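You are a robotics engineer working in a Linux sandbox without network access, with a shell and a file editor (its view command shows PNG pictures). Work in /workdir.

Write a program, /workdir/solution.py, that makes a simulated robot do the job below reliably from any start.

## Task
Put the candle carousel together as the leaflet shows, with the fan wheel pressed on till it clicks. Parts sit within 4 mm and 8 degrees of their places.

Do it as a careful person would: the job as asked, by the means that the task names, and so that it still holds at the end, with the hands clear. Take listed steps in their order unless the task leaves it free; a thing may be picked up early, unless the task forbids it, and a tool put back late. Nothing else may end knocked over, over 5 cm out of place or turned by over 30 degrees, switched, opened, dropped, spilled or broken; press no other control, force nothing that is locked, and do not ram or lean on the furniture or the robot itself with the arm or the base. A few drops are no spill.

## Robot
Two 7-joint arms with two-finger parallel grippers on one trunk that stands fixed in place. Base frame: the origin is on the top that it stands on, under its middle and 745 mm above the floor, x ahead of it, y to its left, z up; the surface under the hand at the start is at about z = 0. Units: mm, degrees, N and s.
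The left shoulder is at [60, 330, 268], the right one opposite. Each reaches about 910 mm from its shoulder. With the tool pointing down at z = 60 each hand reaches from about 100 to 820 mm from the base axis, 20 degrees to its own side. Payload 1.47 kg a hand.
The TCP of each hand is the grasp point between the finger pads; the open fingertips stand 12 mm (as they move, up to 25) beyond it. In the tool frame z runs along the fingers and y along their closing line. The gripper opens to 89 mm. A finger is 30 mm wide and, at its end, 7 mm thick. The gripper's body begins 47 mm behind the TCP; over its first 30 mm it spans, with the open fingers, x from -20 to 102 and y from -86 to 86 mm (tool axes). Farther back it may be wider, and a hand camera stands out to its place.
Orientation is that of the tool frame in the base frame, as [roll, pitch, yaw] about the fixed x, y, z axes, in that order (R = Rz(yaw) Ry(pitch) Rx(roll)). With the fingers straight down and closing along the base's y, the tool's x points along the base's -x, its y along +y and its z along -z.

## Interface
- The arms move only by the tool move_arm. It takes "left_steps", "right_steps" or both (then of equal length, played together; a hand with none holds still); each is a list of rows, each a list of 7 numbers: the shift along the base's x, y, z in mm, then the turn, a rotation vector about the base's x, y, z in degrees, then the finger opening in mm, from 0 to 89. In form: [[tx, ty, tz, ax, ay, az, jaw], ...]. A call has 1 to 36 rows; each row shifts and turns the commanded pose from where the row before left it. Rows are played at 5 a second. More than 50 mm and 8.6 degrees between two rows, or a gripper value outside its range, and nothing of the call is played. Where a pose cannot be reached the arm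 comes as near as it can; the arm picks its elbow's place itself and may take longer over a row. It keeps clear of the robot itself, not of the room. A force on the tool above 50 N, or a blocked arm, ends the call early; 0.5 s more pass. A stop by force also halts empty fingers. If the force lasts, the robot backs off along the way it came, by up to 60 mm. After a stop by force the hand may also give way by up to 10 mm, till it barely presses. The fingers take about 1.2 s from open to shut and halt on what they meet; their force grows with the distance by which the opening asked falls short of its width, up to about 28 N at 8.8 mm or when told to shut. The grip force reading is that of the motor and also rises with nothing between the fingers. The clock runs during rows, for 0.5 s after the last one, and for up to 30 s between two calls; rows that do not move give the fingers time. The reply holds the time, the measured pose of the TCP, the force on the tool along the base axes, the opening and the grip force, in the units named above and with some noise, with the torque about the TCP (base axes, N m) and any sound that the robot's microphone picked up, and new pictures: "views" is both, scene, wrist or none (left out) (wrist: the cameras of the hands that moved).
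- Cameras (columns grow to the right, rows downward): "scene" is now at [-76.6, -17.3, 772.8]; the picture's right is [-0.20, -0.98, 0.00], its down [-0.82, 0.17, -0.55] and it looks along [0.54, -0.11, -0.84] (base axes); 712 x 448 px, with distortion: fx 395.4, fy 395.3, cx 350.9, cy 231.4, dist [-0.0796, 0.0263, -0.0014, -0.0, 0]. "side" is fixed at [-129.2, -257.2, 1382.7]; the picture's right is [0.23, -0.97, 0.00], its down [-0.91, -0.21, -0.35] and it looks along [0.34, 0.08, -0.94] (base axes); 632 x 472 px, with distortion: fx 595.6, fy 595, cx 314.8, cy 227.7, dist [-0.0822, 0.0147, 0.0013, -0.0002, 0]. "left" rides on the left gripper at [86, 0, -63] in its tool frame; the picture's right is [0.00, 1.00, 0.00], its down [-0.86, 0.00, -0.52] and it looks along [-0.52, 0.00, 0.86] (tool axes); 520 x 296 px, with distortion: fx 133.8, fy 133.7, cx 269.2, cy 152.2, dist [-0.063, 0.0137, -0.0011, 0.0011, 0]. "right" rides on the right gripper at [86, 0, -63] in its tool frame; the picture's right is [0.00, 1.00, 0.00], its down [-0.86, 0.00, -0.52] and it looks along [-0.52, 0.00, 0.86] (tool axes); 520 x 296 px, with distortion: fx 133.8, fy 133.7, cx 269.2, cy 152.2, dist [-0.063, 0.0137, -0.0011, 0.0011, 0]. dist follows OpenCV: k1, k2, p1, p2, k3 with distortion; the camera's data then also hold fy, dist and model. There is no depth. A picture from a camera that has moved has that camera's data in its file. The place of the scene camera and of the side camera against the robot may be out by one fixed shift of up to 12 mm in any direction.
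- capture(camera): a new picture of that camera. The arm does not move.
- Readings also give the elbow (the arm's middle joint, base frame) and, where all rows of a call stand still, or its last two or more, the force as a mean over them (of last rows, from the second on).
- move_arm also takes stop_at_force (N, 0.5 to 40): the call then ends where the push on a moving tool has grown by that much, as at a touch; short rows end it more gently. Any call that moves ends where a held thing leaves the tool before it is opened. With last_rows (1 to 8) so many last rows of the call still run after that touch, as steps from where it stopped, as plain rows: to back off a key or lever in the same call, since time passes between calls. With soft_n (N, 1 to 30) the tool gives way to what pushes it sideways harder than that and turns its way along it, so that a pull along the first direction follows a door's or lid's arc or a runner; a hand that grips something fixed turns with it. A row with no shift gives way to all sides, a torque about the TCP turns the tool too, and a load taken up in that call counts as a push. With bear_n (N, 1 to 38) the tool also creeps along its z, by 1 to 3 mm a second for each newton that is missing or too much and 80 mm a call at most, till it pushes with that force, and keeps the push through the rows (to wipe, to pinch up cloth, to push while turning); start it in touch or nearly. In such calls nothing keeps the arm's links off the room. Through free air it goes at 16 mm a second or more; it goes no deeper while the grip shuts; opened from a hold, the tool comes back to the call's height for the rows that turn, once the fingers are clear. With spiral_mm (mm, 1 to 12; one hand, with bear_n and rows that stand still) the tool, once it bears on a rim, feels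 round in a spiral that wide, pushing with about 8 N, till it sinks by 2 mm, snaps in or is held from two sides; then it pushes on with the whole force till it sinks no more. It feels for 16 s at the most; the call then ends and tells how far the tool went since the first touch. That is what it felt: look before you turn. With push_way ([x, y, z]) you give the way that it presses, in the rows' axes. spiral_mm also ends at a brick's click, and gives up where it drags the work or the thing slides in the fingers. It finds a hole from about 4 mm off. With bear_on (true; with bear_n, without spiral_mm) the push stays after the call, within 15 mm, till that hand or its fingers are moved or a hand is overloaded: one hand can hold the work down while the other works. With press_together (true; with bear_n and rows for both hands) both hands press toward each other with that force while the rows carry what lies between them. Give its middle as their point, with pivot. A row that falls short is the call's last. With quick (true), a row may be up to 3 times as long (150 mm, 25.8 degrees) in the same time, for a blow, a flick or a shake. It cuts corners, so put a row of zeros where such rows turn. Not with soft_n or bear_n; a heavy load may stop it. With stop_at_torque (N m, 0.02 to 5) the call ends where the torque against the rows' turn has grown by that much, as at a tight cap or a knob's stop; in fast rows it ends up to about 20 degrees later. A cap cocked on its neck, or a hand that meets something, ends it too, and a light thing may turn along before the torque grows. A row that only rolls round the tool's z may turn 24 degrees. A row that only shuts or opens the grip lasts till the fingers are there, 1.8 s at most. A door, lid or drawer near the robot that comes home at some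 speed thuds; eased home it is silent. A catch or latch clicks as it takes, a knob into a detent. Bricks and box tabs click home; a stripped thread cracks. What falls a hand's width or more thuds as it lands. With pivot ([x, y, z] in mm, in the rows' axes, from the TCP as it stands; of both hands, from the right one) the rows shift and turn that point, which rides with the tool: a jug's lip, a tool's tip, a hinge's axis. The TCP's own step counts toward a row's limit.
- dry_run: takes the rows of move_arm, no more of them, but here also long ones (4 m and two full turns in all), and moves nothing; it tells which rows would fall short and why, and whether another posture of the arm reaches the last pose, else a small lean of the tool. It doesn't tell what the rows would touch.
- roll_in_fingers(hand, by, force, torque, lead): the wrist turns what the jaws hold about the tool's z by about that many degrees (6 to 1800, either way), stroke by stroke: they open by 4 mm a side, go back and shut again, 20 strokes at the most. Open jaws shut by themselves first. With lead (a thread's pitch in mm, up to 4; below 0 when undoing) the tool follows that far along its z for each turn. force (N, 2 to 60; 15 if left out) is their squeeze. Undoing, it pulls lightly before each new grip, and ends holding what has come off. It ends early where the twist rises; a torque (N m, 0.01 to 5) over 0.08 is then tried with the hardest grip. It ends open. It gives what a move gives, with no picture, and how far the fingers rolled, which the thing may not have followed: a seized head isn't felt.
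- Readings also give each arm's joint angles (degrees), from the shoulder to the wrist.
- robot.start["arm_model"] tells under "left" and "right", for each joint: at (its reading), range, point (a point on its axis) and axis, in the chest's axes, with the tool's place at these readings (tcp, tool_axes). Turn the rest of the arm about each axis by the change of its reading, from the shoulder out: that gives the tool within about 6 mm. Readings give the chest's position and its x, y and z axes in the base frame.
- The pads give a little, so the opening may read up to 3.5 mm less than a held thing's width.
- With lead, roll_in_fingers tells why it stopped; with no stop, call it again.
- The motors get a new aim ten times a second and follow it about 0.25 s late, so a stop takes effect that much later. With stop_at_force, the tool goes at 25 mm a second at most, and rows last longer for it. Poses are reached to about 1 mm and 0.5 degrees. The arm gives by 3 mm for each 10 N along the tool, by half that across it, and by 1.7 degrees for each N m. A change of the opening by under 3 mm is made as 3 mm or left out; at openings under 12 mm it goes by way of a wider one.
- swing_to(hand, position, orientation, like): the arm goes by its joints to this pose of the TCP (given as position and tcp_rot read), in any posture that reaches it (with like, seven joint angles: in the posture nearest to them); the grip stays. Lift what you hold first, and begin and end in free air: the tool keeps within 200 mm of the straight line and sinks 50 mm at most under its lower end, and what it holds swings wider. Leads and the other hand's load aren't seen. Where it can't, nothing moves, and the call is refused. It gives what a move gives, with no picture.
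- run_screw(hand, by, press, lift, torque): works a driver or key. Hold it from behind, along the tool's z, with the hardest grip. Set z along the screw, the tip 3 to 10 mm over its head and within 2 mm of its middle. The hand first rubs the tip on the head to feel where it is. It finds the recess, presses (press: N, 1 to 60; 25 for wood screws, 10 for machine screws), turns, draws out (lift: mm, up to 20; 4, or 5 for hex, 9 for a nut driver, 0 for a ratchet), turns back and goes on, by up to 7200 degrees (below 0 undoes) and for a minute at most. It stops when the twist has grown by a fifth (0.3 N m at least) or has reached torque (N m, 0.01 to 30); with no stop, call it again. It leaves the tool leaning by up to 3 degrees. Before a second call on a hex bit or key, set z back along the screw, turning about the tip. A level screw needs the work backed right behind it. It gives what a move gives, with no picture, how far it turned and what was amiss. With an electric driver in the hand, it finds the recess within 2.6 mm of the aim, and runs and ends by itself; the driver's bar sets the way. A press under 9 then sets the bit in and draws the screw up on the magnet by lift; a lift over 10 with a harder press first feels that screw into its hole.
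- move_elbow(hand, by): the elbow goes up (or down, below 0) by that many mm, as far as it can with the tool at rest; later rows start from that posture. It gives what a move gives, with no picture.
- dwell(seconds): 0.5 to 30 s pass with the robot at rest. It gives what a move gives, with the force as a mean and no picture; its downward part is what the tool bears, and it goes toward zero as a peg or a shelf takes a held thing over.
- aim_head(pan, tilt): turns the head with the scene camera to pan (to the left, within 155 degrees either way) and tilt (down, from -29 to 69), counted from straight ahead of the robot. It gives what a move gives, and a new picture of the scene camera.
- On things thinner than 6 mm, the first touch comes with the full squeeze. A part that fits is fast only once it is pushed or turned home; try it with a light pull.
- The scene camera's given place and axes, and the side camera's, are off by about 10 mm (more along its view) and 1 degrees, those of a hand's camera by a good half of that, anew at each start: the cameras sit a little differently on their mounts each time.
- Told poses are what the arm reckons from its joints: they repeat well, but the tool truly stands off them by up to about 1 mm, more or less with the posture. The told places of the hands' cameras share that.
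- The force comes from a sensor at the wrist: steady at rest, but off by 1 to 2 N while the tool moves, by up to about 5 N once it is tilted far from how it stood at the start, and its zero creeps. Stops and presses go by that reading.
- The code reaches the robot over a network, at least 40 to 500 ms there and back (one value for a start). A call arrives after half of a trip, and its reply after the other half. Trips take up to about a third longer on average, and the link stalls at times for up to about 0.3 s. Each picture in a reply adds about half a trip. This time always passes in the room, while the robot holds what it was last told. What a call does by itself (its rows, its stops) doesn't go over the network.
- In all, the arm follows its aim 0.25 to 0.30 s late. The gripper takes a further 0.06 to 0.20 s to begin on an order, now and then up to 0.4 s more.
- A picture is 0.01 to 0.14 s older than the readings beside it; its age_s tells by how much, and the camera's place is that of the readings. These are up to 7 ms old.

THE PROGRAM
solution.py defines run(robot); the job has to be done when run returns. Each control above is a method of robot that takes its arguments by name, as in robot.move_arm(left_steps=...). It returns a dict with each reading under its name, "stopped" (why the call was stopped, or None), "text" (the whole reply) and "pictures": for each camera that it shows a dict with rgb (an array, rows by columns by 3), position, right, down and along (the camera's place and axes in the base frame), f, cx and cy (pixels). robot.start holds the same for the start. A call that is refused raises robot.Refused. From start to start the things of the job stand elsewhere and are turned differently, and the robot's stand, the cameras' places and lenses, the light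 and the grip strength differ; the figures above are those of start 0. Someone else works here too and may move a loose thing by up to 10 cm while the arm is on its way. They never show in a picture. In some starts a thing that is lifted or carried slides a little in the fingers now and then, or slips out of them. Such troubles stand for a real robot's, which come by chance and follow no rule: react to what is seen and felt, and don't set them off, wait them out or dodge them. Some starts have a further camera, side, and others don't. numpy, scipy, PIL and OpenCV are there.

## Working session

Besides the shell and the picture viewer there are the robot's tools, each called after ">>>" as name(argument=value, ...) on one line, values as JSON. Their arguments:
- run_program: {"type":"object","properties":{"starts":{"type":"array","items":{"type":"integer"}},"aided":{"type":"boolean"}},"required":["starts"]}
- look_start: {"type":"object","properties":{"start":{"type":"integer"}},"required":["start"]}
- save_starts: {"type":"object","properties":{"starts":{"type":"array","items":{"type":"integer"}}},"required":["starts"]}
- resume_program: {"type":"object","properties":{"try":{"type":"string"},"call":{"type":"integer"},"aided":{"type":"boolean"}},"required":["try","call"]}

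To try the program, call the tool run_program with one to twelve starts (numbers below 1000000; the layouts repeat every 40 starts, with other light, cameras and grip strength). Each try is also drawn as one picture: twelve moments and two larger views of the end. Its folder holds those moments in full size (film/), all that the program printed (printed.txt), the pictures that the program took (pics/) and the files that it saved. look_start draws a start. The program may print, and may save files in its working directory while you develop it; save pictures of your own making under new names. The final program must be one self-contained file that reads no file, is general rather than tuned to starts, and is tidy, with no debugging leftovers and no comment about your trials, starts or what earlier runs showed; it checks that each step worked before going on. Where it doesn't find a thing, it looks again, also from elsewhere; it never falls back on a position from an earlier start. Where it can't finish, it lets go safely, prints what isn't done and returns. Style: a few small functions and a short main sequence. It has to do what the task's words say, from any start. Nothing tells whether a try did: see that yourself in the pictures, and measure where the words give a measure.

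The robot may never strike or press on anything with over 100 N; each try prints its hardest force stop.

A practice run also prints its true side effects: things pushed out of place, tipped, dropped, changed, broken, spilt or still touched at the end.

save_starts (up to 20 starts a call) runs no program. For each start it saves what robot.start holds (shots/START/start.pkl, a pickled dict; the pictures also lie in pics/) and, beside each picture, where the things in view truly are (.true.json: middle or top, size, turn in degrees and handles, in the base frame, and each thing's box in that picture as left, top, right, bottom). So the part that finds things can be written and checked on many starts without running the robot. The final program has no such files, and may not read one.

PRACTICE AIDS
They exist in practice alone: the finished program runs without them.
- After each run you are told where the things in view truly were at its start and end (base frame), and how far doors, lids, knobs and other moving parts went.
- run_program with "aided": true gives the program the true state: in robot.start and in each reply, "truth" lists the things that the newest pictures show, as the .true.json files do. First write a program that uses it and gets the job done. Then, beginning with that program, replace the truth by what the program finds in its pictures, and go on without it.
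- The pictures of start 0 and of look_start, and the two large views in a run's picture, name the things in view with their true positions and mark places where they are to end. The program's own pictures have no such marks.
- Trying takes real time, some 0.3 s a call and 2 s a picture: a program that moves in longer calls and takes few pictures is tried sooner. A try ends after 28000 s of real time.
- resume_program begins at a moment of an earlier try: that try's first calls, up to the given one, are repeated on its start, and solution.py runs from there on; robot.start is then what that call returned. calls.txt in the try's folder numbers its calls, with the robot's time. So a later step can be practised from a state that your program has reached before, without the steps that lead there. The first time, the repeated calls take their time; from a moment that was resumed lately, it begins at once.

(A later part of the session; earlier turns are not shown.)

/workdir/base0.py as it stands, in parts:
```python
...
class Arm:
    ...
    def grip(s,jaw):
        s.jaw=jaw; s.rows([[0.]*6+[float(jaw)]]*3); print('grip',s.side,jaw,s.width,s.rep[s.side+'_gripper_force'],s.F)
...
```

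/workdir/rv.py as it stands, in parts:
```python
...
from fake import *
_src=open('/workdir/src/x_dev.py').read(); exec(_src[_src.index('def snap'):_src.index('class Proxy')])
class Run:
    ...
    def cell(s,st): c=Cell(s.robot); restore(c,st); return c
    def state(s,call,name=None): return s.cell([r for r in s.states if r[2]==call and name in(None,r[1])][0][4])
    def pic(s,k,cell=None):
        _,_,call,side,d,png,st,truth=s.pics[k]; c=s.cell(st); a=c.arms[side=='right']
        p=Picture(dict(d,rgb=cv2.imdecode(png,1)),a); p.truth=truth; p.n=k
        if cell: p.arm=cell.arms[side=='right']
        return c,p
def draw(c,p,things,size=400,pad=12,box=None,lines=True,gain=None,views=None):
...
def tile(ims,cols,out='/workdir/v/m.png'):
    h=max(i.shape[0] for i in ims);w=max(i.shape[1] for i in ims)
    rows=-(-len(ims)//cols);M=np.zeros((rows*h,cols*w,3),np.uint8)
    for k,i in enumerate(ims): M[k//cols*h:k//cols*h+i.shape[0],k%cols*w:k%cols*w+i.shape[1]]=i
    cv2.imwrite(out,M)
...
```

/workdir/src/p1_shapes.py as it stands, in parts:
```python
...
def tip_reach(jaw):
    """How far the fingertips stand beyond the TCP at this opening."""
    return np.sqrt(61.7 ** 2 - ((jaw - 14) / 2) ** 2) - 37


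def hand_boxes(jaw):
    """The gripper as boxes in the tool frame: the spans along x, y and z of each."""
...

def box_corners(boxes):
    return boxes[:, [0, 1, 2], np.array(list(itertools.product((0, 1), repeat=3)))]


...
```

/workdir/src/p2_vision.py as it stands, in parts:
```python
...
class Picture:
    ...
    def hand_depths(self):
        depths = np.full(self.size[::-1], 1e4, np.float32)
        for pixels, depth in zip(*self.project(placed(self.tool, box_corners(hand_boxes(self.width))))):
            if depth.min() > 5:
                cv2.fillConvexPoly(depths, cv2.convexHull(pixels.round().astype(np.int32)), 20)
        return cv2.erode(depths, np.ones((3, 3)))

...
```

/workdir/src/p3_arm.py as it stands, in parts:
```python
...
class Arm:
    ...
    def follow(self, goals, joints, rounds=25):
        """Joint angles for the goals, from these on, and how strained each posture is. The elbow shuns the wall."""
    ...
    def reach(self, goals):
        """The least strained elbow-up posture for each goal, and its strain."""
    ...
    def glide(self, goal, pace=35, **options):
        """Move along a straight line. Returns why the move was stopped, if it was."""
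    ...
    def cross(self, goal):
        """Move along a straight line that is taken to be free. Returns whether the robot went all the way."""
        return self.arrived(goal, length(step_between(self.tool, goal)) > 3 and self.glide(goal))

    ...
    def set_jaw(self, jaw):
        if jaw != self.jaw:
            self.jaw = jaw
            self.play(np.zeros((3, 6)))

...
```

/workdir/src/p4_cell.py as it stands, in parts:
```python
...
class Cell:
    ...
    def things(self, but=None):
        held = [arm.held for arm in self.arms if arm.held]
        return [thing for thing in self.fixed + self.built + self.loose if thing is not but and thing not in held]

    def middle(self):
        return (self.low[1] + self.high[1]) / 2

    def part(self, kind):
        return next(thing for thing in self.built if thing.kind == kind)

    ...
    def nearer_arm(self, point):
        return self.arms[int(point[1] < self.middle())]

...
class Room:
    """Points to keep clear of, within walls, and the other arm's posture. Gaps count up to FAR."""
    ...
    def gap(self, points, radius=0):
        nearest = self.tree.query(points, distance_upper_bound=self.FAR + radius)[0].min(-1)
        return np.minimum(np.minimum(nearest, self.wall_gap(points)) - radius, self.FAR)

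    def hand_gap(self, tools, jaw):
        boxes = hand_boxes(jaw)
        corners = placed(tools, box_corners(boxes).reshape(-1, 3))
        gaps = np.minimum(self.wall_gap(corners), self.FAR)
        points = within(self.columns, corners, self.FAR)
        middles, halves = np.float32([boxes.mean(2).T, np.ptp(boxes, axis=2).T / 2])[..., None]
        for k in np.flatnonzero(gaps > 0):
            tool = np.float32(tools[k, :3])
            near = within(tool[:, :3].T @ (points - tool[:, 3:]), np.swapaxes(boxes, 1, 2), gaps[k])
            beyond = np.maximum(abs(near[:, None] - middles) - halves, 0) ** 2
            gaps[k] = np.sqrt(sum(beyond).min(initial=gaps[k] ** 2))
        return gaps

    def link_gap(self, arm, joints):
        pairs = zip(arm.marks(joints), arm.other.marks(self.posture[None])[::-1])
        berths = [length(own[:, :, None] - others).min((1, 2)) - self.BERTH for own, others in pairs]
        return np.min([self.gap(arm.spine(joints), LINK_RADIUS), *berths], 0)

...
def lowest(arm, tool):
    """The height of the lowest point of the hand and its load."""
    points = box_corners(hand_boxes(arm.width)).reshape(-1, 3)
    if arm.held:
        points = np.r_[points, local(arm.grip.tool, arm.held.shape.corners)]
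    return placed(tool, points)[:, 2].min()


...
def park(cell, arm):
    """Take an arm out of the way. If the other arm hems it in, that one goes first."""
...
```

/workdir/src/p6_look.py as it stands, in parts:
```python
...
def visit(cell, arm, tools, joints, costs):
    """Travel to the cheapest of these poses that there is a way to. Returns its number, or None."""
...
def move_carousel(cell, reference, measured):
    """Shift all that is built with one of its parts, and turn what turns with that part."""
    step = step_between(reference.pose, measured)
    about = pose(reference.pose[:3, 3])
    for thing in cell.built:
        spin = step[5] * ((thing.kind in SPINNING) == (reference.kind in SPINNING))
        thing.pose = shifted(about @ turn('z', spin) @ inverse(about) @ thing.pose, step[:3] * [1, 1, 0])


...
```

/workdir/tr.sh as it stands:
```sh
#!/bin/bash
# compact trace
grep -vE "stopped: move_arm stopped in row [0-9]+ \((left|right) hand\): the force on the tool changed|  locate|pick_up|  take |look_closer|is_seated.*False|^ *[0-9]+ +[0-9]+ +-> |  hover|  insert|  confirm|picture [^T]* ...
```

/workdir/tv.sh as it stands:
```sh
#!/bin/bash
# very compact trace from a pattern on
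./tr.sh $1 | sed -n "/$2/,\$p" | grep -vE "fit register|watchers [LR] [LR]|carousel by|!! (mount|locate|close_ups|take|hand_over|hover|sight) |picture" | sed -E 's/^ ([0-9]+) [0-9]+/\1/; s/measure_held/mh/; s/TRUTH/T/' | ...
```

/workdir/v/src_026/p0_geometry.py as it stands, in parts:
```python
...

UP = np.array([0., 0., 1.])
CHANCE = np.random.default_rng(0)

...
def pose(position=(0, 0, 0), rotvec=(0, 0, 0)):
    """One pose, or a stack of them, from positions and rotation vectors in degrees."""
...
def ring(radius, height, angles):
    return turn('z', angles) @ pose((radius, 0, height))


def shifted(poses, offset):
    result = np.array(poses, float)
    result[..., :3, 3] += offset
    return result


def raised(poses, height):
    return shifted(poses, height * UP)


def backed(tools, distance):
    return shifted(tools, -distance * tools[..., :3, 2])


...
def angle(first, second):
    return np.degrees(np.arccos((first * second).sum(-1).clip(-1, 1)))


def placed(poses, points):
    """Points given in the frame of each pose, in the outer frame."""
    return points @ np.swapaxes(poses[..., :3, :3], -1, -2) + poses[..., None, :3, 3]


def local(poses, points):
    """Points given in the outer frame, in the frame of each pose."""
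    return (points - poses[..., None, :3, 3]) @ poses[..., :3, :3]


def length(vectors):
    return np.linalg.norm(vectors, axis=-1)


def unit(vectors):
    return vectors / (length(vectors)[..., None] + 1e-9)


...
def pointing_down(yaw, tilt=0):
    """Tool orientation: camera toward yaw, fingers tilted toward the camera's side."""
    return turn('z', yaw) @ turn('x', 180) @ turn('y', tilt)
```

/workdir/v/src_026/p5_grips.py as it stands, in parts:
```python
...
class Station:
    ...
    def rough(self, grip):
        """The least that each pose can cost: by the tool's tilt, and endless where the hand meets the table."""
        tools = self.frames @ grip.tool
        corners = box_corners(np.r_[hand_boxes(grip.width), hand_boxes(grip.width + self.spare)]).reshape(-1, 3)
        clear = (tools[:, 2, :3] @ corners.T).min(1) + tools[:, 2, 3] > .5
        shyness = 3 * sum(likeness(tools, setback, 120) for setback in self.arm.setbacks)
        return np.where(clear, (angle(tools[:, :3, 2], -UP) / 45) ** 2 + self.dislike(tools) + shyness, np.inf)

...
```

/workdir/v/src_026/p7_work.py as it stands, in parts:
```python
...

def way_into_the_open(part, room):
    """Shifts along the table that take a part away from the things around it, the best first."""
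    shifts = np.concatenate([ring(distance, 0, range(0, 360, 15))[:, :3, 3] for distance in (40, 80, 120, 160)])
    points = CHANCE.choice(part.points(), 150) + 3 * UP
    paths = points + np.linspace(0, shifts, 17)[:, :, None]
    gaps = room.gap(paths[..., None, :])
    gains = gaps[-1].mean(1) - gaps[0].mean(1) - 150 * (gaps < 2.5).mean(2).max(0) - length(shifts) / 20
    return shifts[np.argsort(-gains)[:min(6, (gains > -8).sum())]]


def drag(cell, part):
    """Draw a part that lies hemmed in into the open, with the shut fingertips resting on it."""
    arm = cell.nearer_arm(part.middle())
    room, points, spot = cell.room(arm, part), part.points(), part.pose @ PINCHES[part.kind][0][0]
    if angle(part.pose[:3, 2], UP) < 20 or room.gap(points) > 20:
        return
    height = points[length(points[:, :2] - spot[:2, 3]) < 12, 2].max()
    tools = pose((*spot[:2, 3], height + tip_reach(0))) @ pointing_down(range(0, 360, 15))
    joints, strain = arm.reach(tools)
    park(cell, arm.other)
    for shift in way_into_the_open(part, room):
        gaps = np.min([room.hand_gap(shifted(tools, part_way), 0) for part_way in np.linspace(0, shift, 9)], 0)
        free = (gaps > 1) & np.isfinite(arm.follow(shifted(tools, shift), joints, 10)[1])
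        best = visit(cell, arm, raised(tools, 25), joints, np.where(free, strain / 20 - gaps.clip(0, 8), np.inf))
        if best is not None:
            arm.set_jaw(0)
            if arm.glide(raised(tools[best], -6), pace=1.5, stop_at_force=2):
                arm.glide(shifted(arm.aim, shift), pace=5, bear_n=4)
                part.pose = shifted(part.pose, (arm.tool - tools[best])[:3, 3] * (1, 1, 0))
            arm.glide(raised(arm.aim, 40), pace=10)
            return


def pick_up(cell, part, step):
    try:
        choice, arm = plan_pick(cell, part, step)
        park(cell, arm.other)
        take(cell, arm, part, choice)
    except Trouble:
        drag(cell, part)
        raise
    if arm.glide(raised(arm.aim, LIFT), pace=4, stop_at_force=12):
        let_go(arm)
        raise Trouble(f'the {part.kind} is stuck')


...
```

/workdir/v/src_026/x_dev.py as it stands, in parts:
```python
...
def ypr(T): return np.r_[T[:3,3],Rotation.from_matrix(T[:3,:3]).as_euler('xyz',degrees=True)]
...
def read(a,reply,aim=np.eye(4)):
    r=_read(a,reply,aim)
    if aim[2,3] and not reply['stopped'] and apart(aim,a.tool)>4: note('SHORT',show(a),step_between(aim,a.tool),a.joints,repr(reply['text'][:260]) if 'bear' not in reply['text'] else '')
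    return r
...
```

```bash
cd /workdir && ./tv.sh 026_start10 "^ *58[0-9] " | sed -E "s/'clock.*//" | head -64 | cut -c1-110; echo; ./tv.sh 025_start10 "^ *7[0-9][0-9] " | sed -E "s/'clock.*//" | head -30 | cut -c1-110
```

```text
0.96 584 seen vane[328.2 -70.5 169.3 0. 0. -150.3] s0.54
584 SEATED
584 mount vane
593 seen vane[385.4 -435.4 12.4 -77.3 -4.1 -7.2] s0.78
593 !! plan_pick there is no room to grip the vane
593 drag vane[385.4 -435.4 12.4 -77.3 -4.1 -7.2] s0.78
598 SHORT R [-1.9 0.1 -13.3 0. 0. 0. ] [-10.3 25.6 0.1 117.6 0.4 37.1 -10.8] 
599 mount vane
608 seen vane[609.2 -398.8 4.4 -77.5 -3.8 101.9] s0.77
608 plan -> cost 3.6 w12 tip[26. 3.7 16. ] z[0. 1. 0.] lean 13 R
613 fit take [-0.1 1.4 0. 0. 0. 0. ] 0.61
616 hold R w13.3 [-1.4 0.2 0. 0. 0. 0. ] 
617 hand_over R vane
617 put_down R
624 mount vane
625 SHORT R [0.9 0.1 -71.2 0. 0. 0. ] [71. 14.7 7.5 108.7 -1.2 59.9 -24.9] 
631 seen vane[344. -450.8 17.5 0. 0. 89.8] s0.91
631 plan -> cost 5.8 w10 tip[22. 0. 12.5] z[0. 0. -1.] lean 0 R
635 fit take [0.2 0.5 0. 0. 0. 0.1] 0.76
638 hold R w9.9 [-0.5 0.2 0. 0. 0. 0.1] T [-0.3 0.3 1.5] tilt 1/0
647 hold R w9.9 [-0.7 0.1 0.2 0. 0. 0. ] T [0.5 0.5 0.8] tilt 0/0
mh-> 650 hold R w9.9 [0. 0.1 14.1 0. 0. 0. ] T [0.7 0.3 -13.1] tilt 1/0
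10.00 mh-> 10.00 10.62 10.00 10.10 10.32 9.94 9.80 mh-> 10.15 10.14 9.89 10.14 10.03 9.86 9.69 10.62 9.83 10.0
750 mount vane
mh-> 761 hold R w9.9 [0. 0. 1.6 0. 0. 0. ] T [1.2 0.2 -14. ] tilt 0/0
10.00 765 hold R w9.9 [-5.7 0.4 -8.6 0. -14.9 0. ] T [6.7 0.2 -6.4] tilt 0/15
mh-> 767 hold R w9.9 [-0.6 0. 2.2 0. 0. 0. ] T [7.5 0.2 -8.1] tilt 15/0
10.00 9.48 11.10 9.98 9.68 9.38 10.38 789 hold R w9.9 [-1.5 0.7 0.4 0. 0.7 0. ] T [8. 0.4 -8.3] tilt 15/1
mh-> 10.01 9.10 10.13 9.43 9.42 8.13 808 SHORT R [-1.2 0.2 -4. 0.1 0.4 0.1] [35.7 -7.2 -4.5 123.5 12.4 70.6 -1
9.32 7.56 9.48 9.38 7.41 828 SHORT R [0.5 0.7 -15.9 0.7 0.4 0. ] [35.1 -5.7 -4. 125. 12.2 67.8 -123.4] 
-7.74 832 seen vane[356.1 -78.4 178.4 -29.6 11.8 -27.5] s0.58
832 mount vane
839 seen vane[355.6 -78.5 179. -35.4 8.6 -30.3] s0.55
839 plan -> cost 6.3 w10 tip[11.5 0. 14.3] z[-0.2 0. -1. ] lean 30 R
843 fit take [1. 2.2 0. 0. 0. 3.9] 0.42
846 drag vane[355.6 -78.5 179. -35.4 8.6 -30.3] s0.55
851 SHORT R [-0.3 0.1 -22.6 0. 0. 0. ] [31.8 -6.9 -4.9 129.5 0.6 57.5 -17.5] 
852 mount vane
862 seen vane[258.5 -425.9 3.9 -77.6 -3.7 141. ] s0.93
862 plan -> cost 6.0 w2 tip[85. -2.6 14.5] z[0. 0.9 0.5] lean 43 R
867 fit take [-0.1 0.2 0. 0. 0. 0.2] 0.52
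870 hold R w1.6 [0. 0.2 0.1 0. 0.1 0.1] 
871 hand_over R vane
876 REFUSED swing_to it found no way there; nothing moved
886 SHORT L [7. 5. 3.5 0.3 0.1 1.3] [56.5 14.9 23. 112.3 -68.5 44.3 -19.6] 
887 SHORT L [6. 4.6 2. 0.3 0.1 1.3] [56.6 15. 23.1 112.3 -68.6 44.3 -19.3] 
887 !! travel the left hand was held up: it fell short
887 mount vane
887 hand_over R vane
894 SHORT L [20.5 35.4 47.3 0. 0.1 0.2] [73. 25.3 4. 108.3 -114.8 47.9 18.4] 
894 !! travel the left hand was held up: it fell short
894 mount vane
894 hand_over R vane
903 hold R w1.6 [-1.9 -2.5 11.7 0.1 -7.6 0.6] 
mh-> 903 fit take [1.2 1.9 -1.5 0.8 0.1 1.6] 0.44
903 put_down R
912 mount vane
921 seen vane[306.9 -494.9 4.7 -76.7 -3.7 164.4] s0.73
921 plan -> cost 7.3 w2 tip[79.6 -1.8 15. ] z[0.2 0.9 0.5] lean 34 R
927 fit take [-0.3 0.8 0. 0. 0. 0.1] 0.42
930 hold R w1.6 [-0.6 0.4 0.8 11.8 0.1 -2.2] T [0.9 0.2 0.3] tilt 85/89
931 hand_over R vane
938 REFUSED swing_to it found no way there; nothing moved
948 SHORT L [8.6 4.2 5.2 0.7 0. 1.8] [57.6 12.6 19.3 123.9 -134. 39.7 61. ] 

702 hold R w9.9 [-1.7 0.6 0. 0. 0.2 0.1] 
mh0.35 0.75 708 seen vane[363.1 -70.8 169.6 0. 0. -29.9] s0.45
708 SEATED
708 mount vane
715 seen vane[385.9 -435.7 11.2 -76.1 -4.3 -7.2] s0.79
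715 !! plan_pick there is no room to grip the vane
715 mount vane
722 seen vane[303.3 -504.2 3.2 -76.2 -4.4 155.2] s0.75
722 plan -> cost 6.4 w2 tip[85. -2.6 14.5] z[0. 0.9 0.5] lean 32 R
728 fit take [-0.3 0.2 0. 0. 0. 0.6] 0.54
731 hold R w1.6 [-0.2 0.5 0.4 12.1 0.4 0.5] T [-0. 0.6 0.9] tilt 85/88
732 hand_over R vane
741 hold R w1.6 [-0.5 0.5 -2.7 0.1 0. 0.2] T [0.1 0.7 1.5] tilt 40/43
mh0.59 741 fit take [0. 0. 0. 0.4 0.1 0.1] 0.60
743 mount vane
743 hand_over R vane
754 hold R w1.6 [-0.2 0.2 0.8 0.1 0.3 0. ] T [0.5 0. 0.9] tilt 79/81
mh0.57 754 fit take [-0. 0.1 0.1 0.6 0. 0.1] 0.56
757 hold L w10.4 [0. 0.2 0.1 0.7 0.1 0.1] T [0.5 0.9 0.6] tilt 79/82
769 hold L w9.9 [0.9 0.2 0.4 0. 0. 0. ] T [-0.5 1.2 0.8] tilt 2/0
mh0.39 0.38 775 seen vane[346.7 -40.5 168.5 0. 0. 89.2] s0.63
775 SEATED
775 mount vane
783 seen vane[385.7 -435.9 11.5 -76.7 -4.5 -7. ] s0.77
783 !! plan_pick there is no room to grip the vane
783 mount vane
788 seen vane[386.1 -435.6 12. -76.5 -3.6 -7.5] s0.75
788 !! plan_pick there is no room to grip the vane
788 mount vane
793 seen vane[386. -436.4 10.8 -77.6 -4.8 -6.9] s0.77
```

```bash
cd /workdir && export OMP_NUM_THREADS=1 && python - <<'E'
s=open('src/p7_work.py').read()
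a=s.index('def way_into_the_open'); b=s.index('def pick_up')
s=s[:a]+'''def ways_into_the_open(cell, part):
    """Shifts along the table that take a part away from the things beside it, the best first."""
    points, around = CHANCE.choice(part.points(), 150), np.concatenate([thing.points() for thing in cell.things(part)])
    room = Room(around[around[:, 2] > points[:, 2].min() + 4], (110, cell.low[1], -np.inf), cell.high)
    shifts = np.concatenate([ring(distance, 0, range(0, 360, 15))[:, :3, 3] for distance in range(40, 250, 40)])
    shifts = shifts @ cell.part('rack').pose[:3, :3].T
    gaps = room.gap((points + np.linspace(0, shifts, 25)[:, :, None])[..., None, :])
    merits = gaps.mean(2) + gaps.min(2) - 400 * np.maximum.accumulate((gaps < 2).mean(2))
    gains = merits[-1] - merits[0] - length(shifts) / 10
    return shifts[np.argsort(-gains)[:min(12, (gains > 5).sum())]]


def pushes(arm, room, part, shift):
    """Poses of the shut hand just behind a part, for pushing it by this shift: the tools, their postures and their costs."""
    way, own, quarters = unit(shift), Room(part.points()), CHANCE.integers(4, size=600)
    tips = CHANCE.choice(part.points(), 600) - np.outer(CHANCE.uniform(10, 25, 600), way) - 3 * UP
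    tools = pose(tips + tip_reach(0) * UP) @ pointing_down(np.degrees(np.arctan2(way[1], way[0])) + 90 * quarters)
    behind = (tips[:, 2] > 2) & (own.hand_gap(tools, 0) > 3) & (own.hand_gap(shifted(tools, 12 * way + 2.5 * UP), 0) == 0)
    tools, costs = tools[behind], (abs(np.cross(tips - part.middle(), way)[:, 2]) / 5 - quarters % 2)[behind]
    if not behind.any():
        return [], [], []
    gaps = np.min([room.hand_gap(shifted(tools, done), 0) for done in np.linspace(0, shift, int(length(shift) / 25) + 2)], 0)
    joints, strain = arm.reach(tools)
    last, end_strain = arm.follow(shifted(tools, shift), joints, 10)
    gaps = np.min([gaps, room.link_gap(arm, joints), room.link_gap(arm, last)], 0)
    return tools, joints, np.where(gaps > 2, costs + (strain + end_strain) / 40 - gaps.clip(0, 6) / 2, np.inf)


def shove(cell, part):
    """Push a part that lies hemmed in into the open, with the shut fingertips."""
    arm = cell.nearer_arm(part.middle())
    for shift in ways_into_the_open(cell, part) if angle(part.pose[:3, 2], UP) > 20 else ():
        tools, joints, costs = pushes(arm, cell.room(arm, part), part, shift)
        if min(costs, default=np.inf) < 5:
            park(cell, arm.other)
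            arm.set_jaw(0)
            best = visit(cell, arm, raised(tools, 35), joints, costs)
            if best is not None and not arm.glide(tools[best], pace=3, stop_at_force=4):
                arm.glide(shifted(tools[best], shift), pace=5, stop_at_force=6)
                part.pose = shifted(part.pose, (arm.tool - tools[best])[:3, 3] * (1, 1, 0))
                arm.glide(shifted(arm.aim, 40 * UP - 4 * unit(shift)), pace=10)
            return


'''+s[b:]
s=s.replace("        drag(cell, part)\n","        shove(cell, part)\n")
open('src/p7_work.py','w').write(s)
s=open('src/p4_cell.py').read()
s=s.replace("return next(thing for thing in self.built if thing.kind == kind)","return next(thing for thing in self.built + self.fixed if thing.kind == kind)")
open('src/p4_cell.py','w').write(s)
s=open('src/x_dev.py').read()
s=s.replace("'drag'","'shove'").replace(""",repr(reply['text'][:260]) if 'bear' not in reply['text'] else '')""",")")
open('src/x_dev.py','w').write(s)
E
cat > a18.py <<'E'
from rv import *
for name,call,only in (('026_start18',748,0),('026_start10',593,0),('026_start10',593,1)):
    r=Run(name); c=r.state(call,'pick_up'); part=c.loose[-1]
    if only: c.loose=[part]
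    arm=c.nearer_arm(part.middle()); t=time.time(); S=ways_into_the_open(c,part); print(name,ypr(part.pose),'%.1fs'%(time.time()-t))
    for sh in S[:6]:
        t=time.time(); T,J,C=pushes(arm,c.room(arm,part),part,sh)
        print('  ',sh,len(C),np.isfinite(C).sum(),'%.1f'%min(C,default=99),len(C) and local(part.pose,placed(T[np.argmin(C)],np.array([[0,0,tip_reach(0)]]))),len(C) and ypr(T[np.argmin(C)]),'%.1fs'%(time.time()-t))
E
python a18.py
```

```text
026_start18 [ 220.6 -424.     3.9  -36.9    7.  -119.9] 0.3s
   [-25.3  31.   -0. ] 17 0 inf [[ 9.7 22.3 30.7]] [ 246.5 -451.6   38.1 -180.     0.  -140.8] 0.2s
   [ -8.  -79.6   0. ] 14 0 inf [[-23.8  -2.3  -7.3]] [ 227.2 -400.    26.6 -180.     0.   -95.8] 0.2s
   [ -12.1 -119.4    0. ] 14 0 inf [[-23.7  -2.4   0.3]] [ 230.7 -402.9   32.7  180.     0.    -5.8] 0.2s
   [-19.2 118.4  -0. ] 0 0 99.0 0 0 0.1s
   [-16.4  36.5  -0. ] 4 0 inf [[32.  21.8 33.1]] [ 236.3 -471.5   37.5  180.     0.    24.2] 0.2s
   [-23.4 -32.5   0. ] 20 0 inf [[-27.7   5.3  12. ]] [ 243.7 -406.6   37.9 -180.     0.  -125.8] 0.2s
026_start10 [ 385.4 -435.4   12.4  -77.3   -4.1   -7.2] 0.3s
   [39.8 69.4  0. ] 45 9 4.9 [[ 69.8 -15.3 -10.6]] [ 451.9 -457.6   54.3  180.     0.    60.1] 0.2s
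   [  31.4 -115.8   -0. ] 68 0 inf [[-7.2 12.  38.7]] [ 383.6 -394.5   33.1  180.     0.    15.1] 0.3s
   [   0.4 -160.    -0. ] 118 4 4.0 [[74.2 -6.6 24.7]] [ 460.8 -422.1   53.9 -180.     0.  -179.9] 0.4s
   [ -30.8 -116.    -0. ] 114 2 3.8 [[78.9 -5.6 27.7]] [ 465.8 -419.6   53.9  180.     0.   -14.9] 0.4s
   [ -79.6 -138.8   -0. ] 65 4 5.8 [[96.6 -5.1 26.3]] [ 483.2 -423.    54.4  180.     0.   -29.9] 0.3s
   [  41.8 -154.4   -0. ] 76 3 3.9 [[77.  -6.7 27.3]] [ 463.8 -419.9   54.7  180.     0.  -164.9] 0.3s
026_start10 [ 385.4 -435.4   12.4  -77.3   -4.1   -7.2] 0.2s
   [200.    0.5   0. ] 25 0 inf [[-23.6  -0.   -3.1]] [ 361.7 -435.5   34.4  180.     0.    90.1] 0.2s
   [ -59.7 -104.1   -0. ] 63 2 4.3 [[88.6 -4.9 28.7]] [ 475.6 -419.7   54.1  180.     0.   -29.9] 0.3s
   [-0.2 80.   0. ] 55 9 4.3 [[ 90.4 -16.6 -13. ]] [ 471.9 -462.8   56.5  180.     0.     0.1] 0.2s
   [-20.9  77.2   0. ] 30 8 3.4 [[ 88.8 -14.2  -7.9]] [ 471.  -457.1   55.2  180.     0.  -164.9] 0.2s
   [  60.3 -103.8   -0. ] 16 0 inf [[77.3 17.9 39.8]] [ 467.8 -402.6   33.6  180.     0.  -149.9] 0.2s
   [ -41.  -154.7   -0. ] 111 1 6.7 [[91.5 -4.5 32.6]] [ 479.  -416.1   54.8 -180.     0.  -104.9] 0.3s
```

```bash
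cd /workdir && export OMP_NUM_THREADS=1 && python - <<'E'
s=open('src/p7_work.py').read()
a=s.index('def ways_into_the_open'); b=s.index('def shove')
s=s[:a]+'''def ways_into_the_open(cell, part):
    """Shifts along the table that take a part away from the things beside it, the best first."""
    points, around = CHANCE.choice(part.points(), 150), np.concatenate([thing.points() for thing in cell.things(part)])
    plan = Room(around[around[:, 2] > points[:, 2].min() + 4] * FLAT, (100, cell.low[1], -np.inf), cell.high)
    shifts = np.concatenate([ring(distance, 0, range(0, 360, 15))[:, :3, 3] for distance in range(40, 250, 40)])
    shifts = shifts @ cell.part('rack').pose[:3, :3].T
    gaps = plan.gap((points * FLAT + np.linspace(0, shifts, 25)[:, :, None])[..., None, :])
    merits = gaps.mean(2) + gaps.min(2) - 200 * np.maximum.accumulate((gaps < 3).mean(2))
    gains = merits[-1] - merits[0] - length(shifts) / 10
    return shifts[np.argsort(-gains)[:min(20, (gains > 0).sum())]]


def pushes(arm, room, part, shift):
    """Poses of the shut hand just behind a part, for pushing it by this shift: the tools, their postures and their costs."""
    way, own, quarters = unit(shift), Room(part.points()), CHANCE.integers(4, size=2000)
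    tips = CHANCE.choice(part.points(), 2000) - 18 * way - 3 * UP + CHANCE.uniform(-12, 12, (2000, 3)) * FLAT
    tools = pose(tips + tip_reach(0) * UP) @ pointing_down(np.degrees(np.arctan2(way[1], way[0])) + 90 * quarters)
    behind = (tips[:, 2] > 2) & (own.hand_gap(tools, 0) > 3) & (own.hand_gap(shifted(tools, 12 * way + 2.5 * UP), 0) == 0)
    tools, costs = tools[behind], (abs(np.cross(tips - part.middle(), way)[:, 2]) / 8 - quarters % 2)[behind]
    if not behind.any():
        return [], [], []
    gaps = np.min([room.hand_gap(shifted(tools, done), 0) for done in np.linspace(0, shift, int(length(shift) / 25) + 2)], 0)
    joints, strain = arm.reach(tools)
    last, end_strain = arm.follow(shifted(tools, shift), joints, 10)
    gaps = np.min([gaps, room.link_gap(arm, joints), room.link_gap(arm, last)], 0)
    return tools, joints, np.where(gaps > 1.5, costs + (strain + end_strain) / 40 - gaps.clip(0, 6) / 2, np.inf)


'''+s[b:]
open('src/p7_work.py','w').write(s)
s=open('src/p0_geometry.py').read()
s=s.replace("UP = np.array([0., 0., 1.])\n","UP, FLAT = np.array([0., 0., 1.]), np.array([1., 1., 0.])\n")
open('src/p0_geometry.py','w').write(s)
E
sed -i 's/S\[:6\]/S[:10]/' a18.py; python a18.py; grep -n "(1, 1, 0)\|\[1, 1, 0\]" src/p*.py | cut -c1-120
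```

```text
026_start18 [ 220.6 -424.     3.9  -36.9    7.  -119.9] 0.3s
   [-32.5  23.4  -0. ] 163 0 inf [[18.7 25.6 27. ]] [ 242.8 -459.    32.1  180.     0.   -35.8] 0.6s
   [-25.3  31.   -0. ] 109 0 inf [[ 9.5 22.9 32. ]] [ 247.7 -452.2   38.7  180.     0.    39.2] 0.6s
   [-31.  -25.3   0. ] 69 0 inf [[-27.9  11.2  23.6]] [ 253.7 -412.8   43.6  180.     0.    39.2] 0.6s
   [-28.4 -74.8   0. ] 64 0 inf [[-25.9  -7.3   0.6]] [ 228.3 -399.5   36.2 -180.     0.  -110.8] 0.6s
   [-36.5 -16.4   0. ] 63 0 inf [[-22.   18.5   8.9]] [ 249.1 -414.7   26.9  180.     0.   114.2] 0.6s
   [-32.8  73.   -0. ] 57 0 inf [[80.7 30.9 34.8]] [ 219.7 -517.2   27.5  180.     0.   -65.8] 0.6s
   [ -8.  -79.6   0. ] 69 0 inf [[-18.6 -12.7  -6.2]] [ 217.5 -401.3   33.1 -180.     0.   -95.8] 0.6s
   [-37.4  14.2  -0. ] 216 0 inf [[-13.   23.   24.6]] [ 255.4 -430.    35.5 -180.     0.  -110.8] 0.7s
   [ -12.1 -119.4    0. ] 72 0 inf [[-24.4  -6.9  -2.7]] [ 226.3 -399.7   33.1 -180.     0.   -95.8] 0.6s
   [-19.2 118.4  -0. ] 26 0 inf [[16.3 23.6 30.7]] [ 244.3 -457.7   36.5 -180.     0.  -170.8] 0.5s
026_start10 [ 385.4 -435.4   12.4  -77.3   -4.1   -7.2] 0.3s
   [160.    0.4   0. ] 71 2 1.0 [[ 68.8 -14.7  -4.2]] [ 451.6 -451.2   55.1  180.     0.     0.1] 0.7s
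   [240.    0.6   0. ] 51 0 inf [[-29.6   0.5   9. ]] [ 357.1 -422.9   36.1  180.     0.     0.1] 0.6s
   [200.    0.5   0. ] 67 0 inf [[-20.4  -5.7   3. ]] [ 364.9 -431.1   41.4  180.     0.    90.1] 0.7s
026_start10 [ 385.4 -435.4   12.4  -77.3   -4.1   -7.2] 0.2s
   [200.    0.5   0. ] 71 0 inf [[-24.5   1.2  -7. ]] [ 360.5 -438.9   32.2  180.     0.    90.1] 0.7s
   [-240.    -0.6   -0. ] 75 6 -0.0 [[121.8  -5.1  18.1]] [ 507.4 -434.1   54.4  180.     0.     0.1] 0.7s
   [160.    0.4   0. ] 68 0 inf [[-28.6   2.   -4.1]] [ 356.8 -435.4   31.9  180.     0.   -89.9] 0.6s
   [240.    0.6   0. ] 64 0 inf [[-26.8   6.9  21.9]] [ 361.8 -409.3   32.9  180.     0.    90.1] 0.6s
   [120.    0.3   0. ] 77 1 3.2 [[ 66.  -12.1  -3.5]] [ 449.1 -449.5   52.4 -180.     0.  -179.9] 0.6s
src/p4_cell.py:124:            top = shifted(end, aside + pull * (self.inside - end[:3, 3] * (1, 1, 0)))
src/p6_look.py:141:            low, high = np.maximum(aim * (1, 1, 0) - 140, (20, cell.low[1], 0)), np.minimum(aim + (14
src/p6_look.py:175:        thing.pose = shifted(about @ turn('z', spin) @ inverse(about) @ thing.pose, step[:3] * [1, 1,
src/p7_work.py:77:                part.pose = shifted(part.pose, (arm.tool - tools[best])[:3, 3] * (1, 1, 0))
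```

```bash
cd /workdir && export OMP_NUM_THREADS=1 && cat > a19.py <<'E'
from rv import *
r=Run('026_start18'); c=r.state(748,'pick_up'); part=c.loose[-1]; arm=c.arms[1]; room=c.room(arm,part)
for tip,yaw in (((226,-404,12),-110),((222,-402,12),-20),((200,-400,12),0),((215,-530,5),-60)):
    T=(pose(np.add(tip,tip_reach(0)*UP))@pointing_down(yaw))[None]; q,s=arm.reach(T)
    print(tip,room.hand_gap(T,0),room.link_gap(arm,q),s,q[0],[(t.kind,Room(t.points()).hand_gap(T,0)[0].round(1)) for t in c.fixed[:2]])
rack=c.part('rack'); ims=[]
for k in [k for k,p in r.pics.items() if p[2]<=748][-2:]+[9,10,11,12]:
    cc,p=r.pic(k,c); ims.append(draw(c,p,[rack],size=520,pad=5))
tile(ims,2)
E
python a19.py
```

```text
(226, -404, 12) [8.2] [35.] [inf] [-24.3 -42.8   0.9 175.    1.   38.5  85.5] [('robot', np.float64(35.0)), ('rack', np.float64(8.2))]
(222, -402, 12) [6.9] [35.] [inf] [-23.8 -46.5  -0.1 175.   -0.1  41.2  -3.8] [('robot', np.float64(35.0)), ('rack', np.float64(6.9))]
(200, -400, 12) [18.] [35.] [inf] [-26.3 -69.4  -0.7 175.   -0.7  59.4 -26.2] [('robot', np.float64(28.6)), ('rack', np.float64(28.0))]
(215, -530, 5) [11.] [35.] [40.5] [-52.1 -14.2  -0.  172.1   0.   22.4   7.8] [('robot', np.float64(35.0)), ('rack', np.float64(33.5))]
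```

View /workdir/v/m.png

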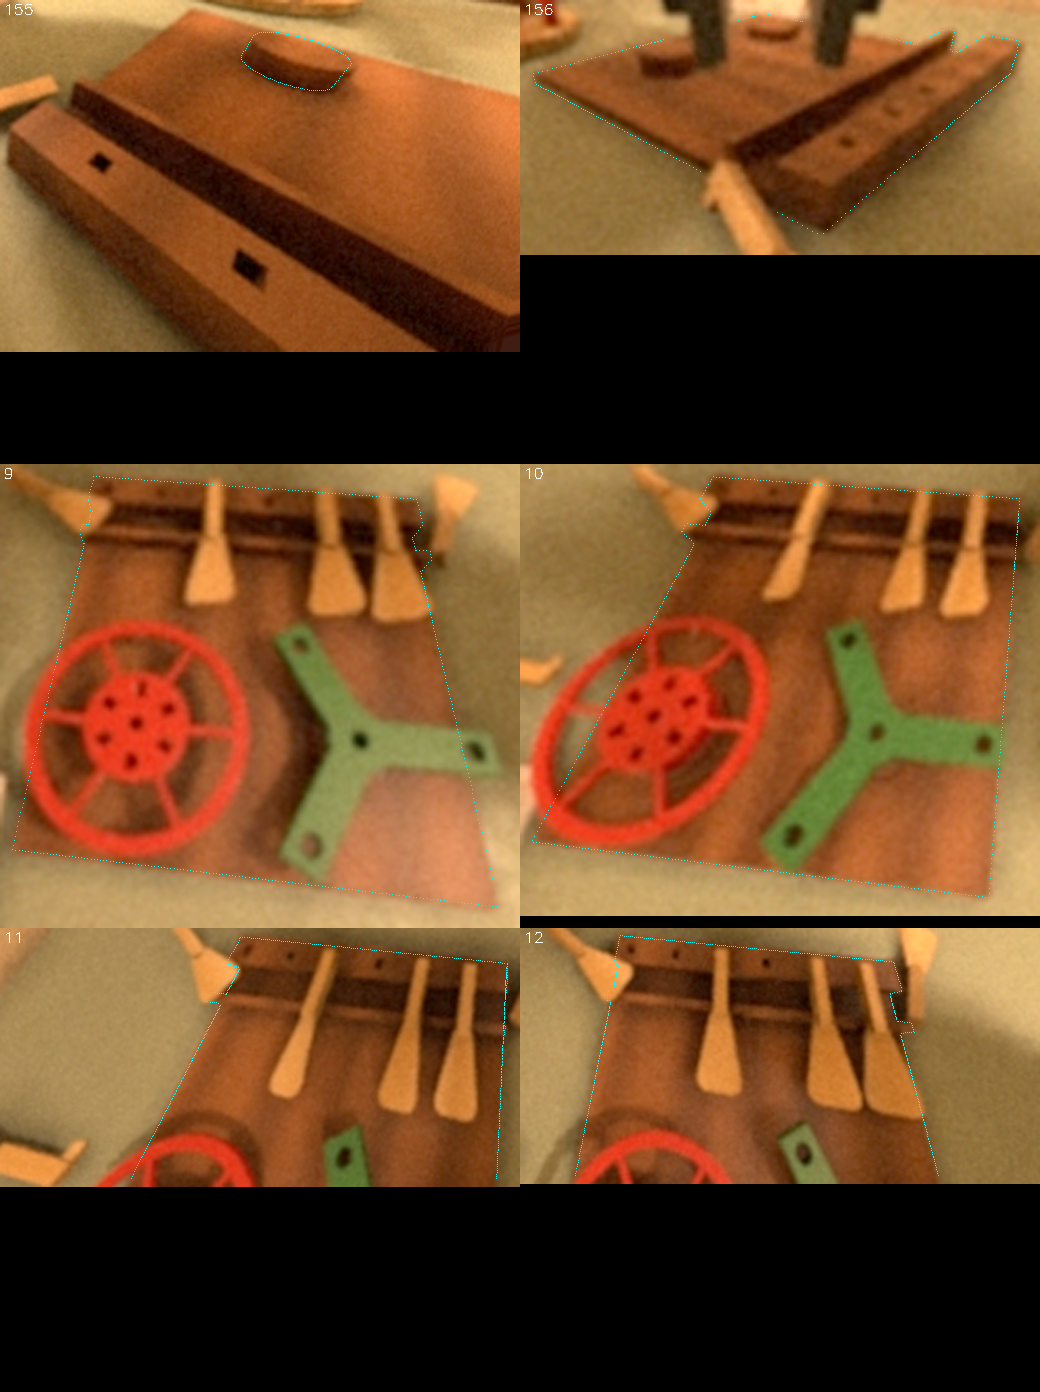

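```bash
cd /workdir && export OMP_NUM_THREADS=1 && python - <<'E'
s=open('src/p7_work.py').read()
a=s.index('def pushes'); b=s.index('def shove')
s=s[:a]+'''def pushes(arm, room, part, shift, count=3000):
    """Poses of the shut hand just behind a part, for pushing it by this shift: the tools, their postures and their costs."""
    way, own, quarters = unit(shift), Room(part.points()), CHANCE.integers(4, size=count)
    tips = CHANCE.choice(part.points(), count) - 18 * way - 3 * UP + CHANCE.uniform(-12, 12, (count, 3)) * FLAT
    facing = pointing_down(np.degrees(np.arctan2(way[1], way[0])) + 90 * quarters)
    tools = backed(pose(tips, CHANCE.normal(0, 10, (count, 3)) * FLAT) @ facing, tip_reach(0))
    costs = abs(np.cross(tips - part.middle(), way)[:, 2]) / 8 - quarters % 2
    behind = (lowest(0, tools) > 2) & (own.hand_gap(tools, 0) > 3)
    bites = sum(own.hand_gap(shifted(tools[behind], 12 * way + height * UP), 0) == 0 for height in (2.5, 5, 8))
    tools, costs = tools[behind][bites > 0], (costs[behind] - bites)[bites > 0]
    if not len(tools):
        return [], [], []
    gaps = np.min([room.hand_gap(shifted(tools, done), 0) for done in np.linspace(0, shift, int(length(shift) / 25) + 2)], 0)
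    joints, strain = arm.reach(tools)
    last, end_strain = arm.follow(shifted(tools, shift), joints, 10)
    gaps = np.min([gaps, room.link_gap(arm, joints), room.link_gap(arm, last)], 0)
    return tools, joints, np.where(gaps > 1.5, costs + (strain + end_strain) / 40 - gaps.clip(0, 6) / 2, np.inf)


'''+s[b:]
s=s.replace("(lowest(0, tools) > 2)","(placed(tools, hand_corners(0))[..., 2].min(1) > 2)")
s=s.replace("(100, cell.low[1], -np.inf)","(120, cell.low[1], -np.inf)").replace("if min(costs, default=np.inf) < 5:","if min(costs, default=np.inf) < 2:")
s=s.replace("(arm.tool - tools[best])[:3, 3] * (1, 1, 0)","(arm.tool - tools[best])[:3, 3] * FLAT")
open('src/p7_work.py','w').write(s)
s=open('src/p1_shapes.py').read()
s=s.replace('''def box_corners(boxes):
    return boxes[:, [0, 1, 2], np.array(list(itertools.product((0, 1), repeat=3)))]
''','''def hand_corners(jaw):
    """The corners of those boxes, eight by eight."""
    return hand_boxes(jaw)[:, [0, 1, 2], np.array(list(itertools.product((0, 1), repeat=3)))].reshape(-1, 3)
''')
open('src/p1_shapes.py','w').write(s)
s=open('src/p2_vision.py').read()
s=s.replace("placed(self.tool, box_corners(hand_boxes(self.width)))","placed(self.tool, hand_corners(self.width).reshape(-1, 8, 3))")
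open('src/p2_vision.py','w').write(s)
s=open('src/p4_cell.py').read()
s=s.replace('''        boxes = hand_boxes(jaw)
        corners = placed(tools, box_corners(boxes).reshape(-1, 3))
''','''        boxes, corners = hand_boxes(jaw), placed(tools, hand_corners(jaw))
''').replace("points = box_corners(hand_boxes(arm.width)).reshape(-1, 3)","points = hand_corners(arm.width)").replace("end[:3, 3] * (1, 1, 0)","end[:3, 3] * FLAT")
open('src/p4_cell.py','w').write(s)
s=open('src/p5_grips.py').read()
s=s.replace("corners = box_corners(np.r_[hand_boxes(grip.width), hand_boxes(grip.width + self.spare)]).reshape(-1, 3)","corners = np.r_[hand_corners(grip.width), hand_corners(grip.width + self.spare)]")
open('src/p5_grips.py','w').write(s)
s=open('src/p6_look.py').read()
s=s.replace("aim * (1, 1, 0)","aim * FLAT").replace("step[:3] * [1, 1, 0]","step[:3] * FLAT")
open('src/p6_look.py','w').write(s)
E
grep -n box_corners src/*.py *.py | grep -v ^solution | cut -c1-80; sed -i 's/S\[:10\]/S[:7]/' a18.py; python a18.py
```

```text
026_start18 [ 220.6 -424.     3.9  -36.9    7.  -119.9] 0.3s
   [ -8.  -79.6   0. ] 97 4 -3.6 [[-24.6 -11.9  -6.5]] [ 226.2 -398.2   32.4  167.1    3.1  -96.1] 0.6s
   [ -12.1 -119.4    0. ] 80 1 -2.6 [[-22.1  -9.5  -3.7]] [ 229.  -398.1   32.7 -165.8    7.    85.1] 0.5s
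   [-16.4  36.5  -0. ] 57 5 -2.9 [[65.  18.8 31.5]] [ 217.  -504.8   33.1 -173.4   14.2  -64.9] 0.5s
   [-12.8  79.   -0. ] 17 0 inf [[59.  25.  29.4]] [ 226.2 -495.6   29.1  174.2    3.6  -81. ] 0.4s
   [-23.4 -32.5   0. ] 97 0 inf [[-27.1  14.4  13.4]] [ 259.3 -405.    31.3 -170.8   23.    56.1] 0.5s
   [-25.3  31.   -0. ] 117 3 -4.2 [[60.5 26.1 29.6]] [ 228.2 -501.    27.8 -164.6    1.    39.4] 0.6s
   [-19.2 118.4  -0. ] 15 1 -0.9 [[53.9 14.5 28.4]] [ 223.2 -493.3   33.7 -161.     9.7   10.9] 0.4s
026_start10 [ 385.4 -435.4   12.4  -77.3   -4.1   -7.2] 0.3s
   [240.    0.6   0. ] 105 0 inf [[-18.7  -1.4  23.6]] [ 371.7 -405.4   41.3 -174.    12.1   90.8] 0.7s
   [160.    0.4   0. ] 86 0 inf [[-23.2   1.9  -9.2]] [ 366.6 -438.3   30.6  168.    -6.4  -89.2] 0.6s
   [200.    0.5   0. ] 100 0 inf [[-30.9  -4.4  18.4]] [ 357.7 -419.7   42.3 -167.9    3.1    0.5] 0.7s
026_start10 [ 385.4 -435.4   12.4  -77.3   -4.1   -7.2] 0.2s
   [200.    0.5   0. ] 102 0 inf [[-23.3  -5.3   8.9]] [ 360.5 -422.8   42.  -174.5   -5.2  -90.1] 0.6s
   [-240.    -0.6   -0. ] 116 2 -0.6 [[116.6  -9.8   8.2]] [ 499.2 -447.2   56.1  176.6   -7.4   90.4] 0.7s
   [160.    0.4   0. ] 92 0 inf [[-21.1  -4.7  10.4]] [ 366.2 -424.1   42.   177.4    1.   -89.9] 0.6s
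   [240.    0.6   0. ] 88 0 inf [[-24.1   3.6   2.8]] [ 366.8 -427.1   31.5  168.8   -4.3  -89.4] 0.6s
   [120.    0.3   0. ] 102 0 inf [[-21.4   0.9 -10.1]] [ 358.7 -439.9   31.6  174.1  -10.6    0.7] 0.6s
```

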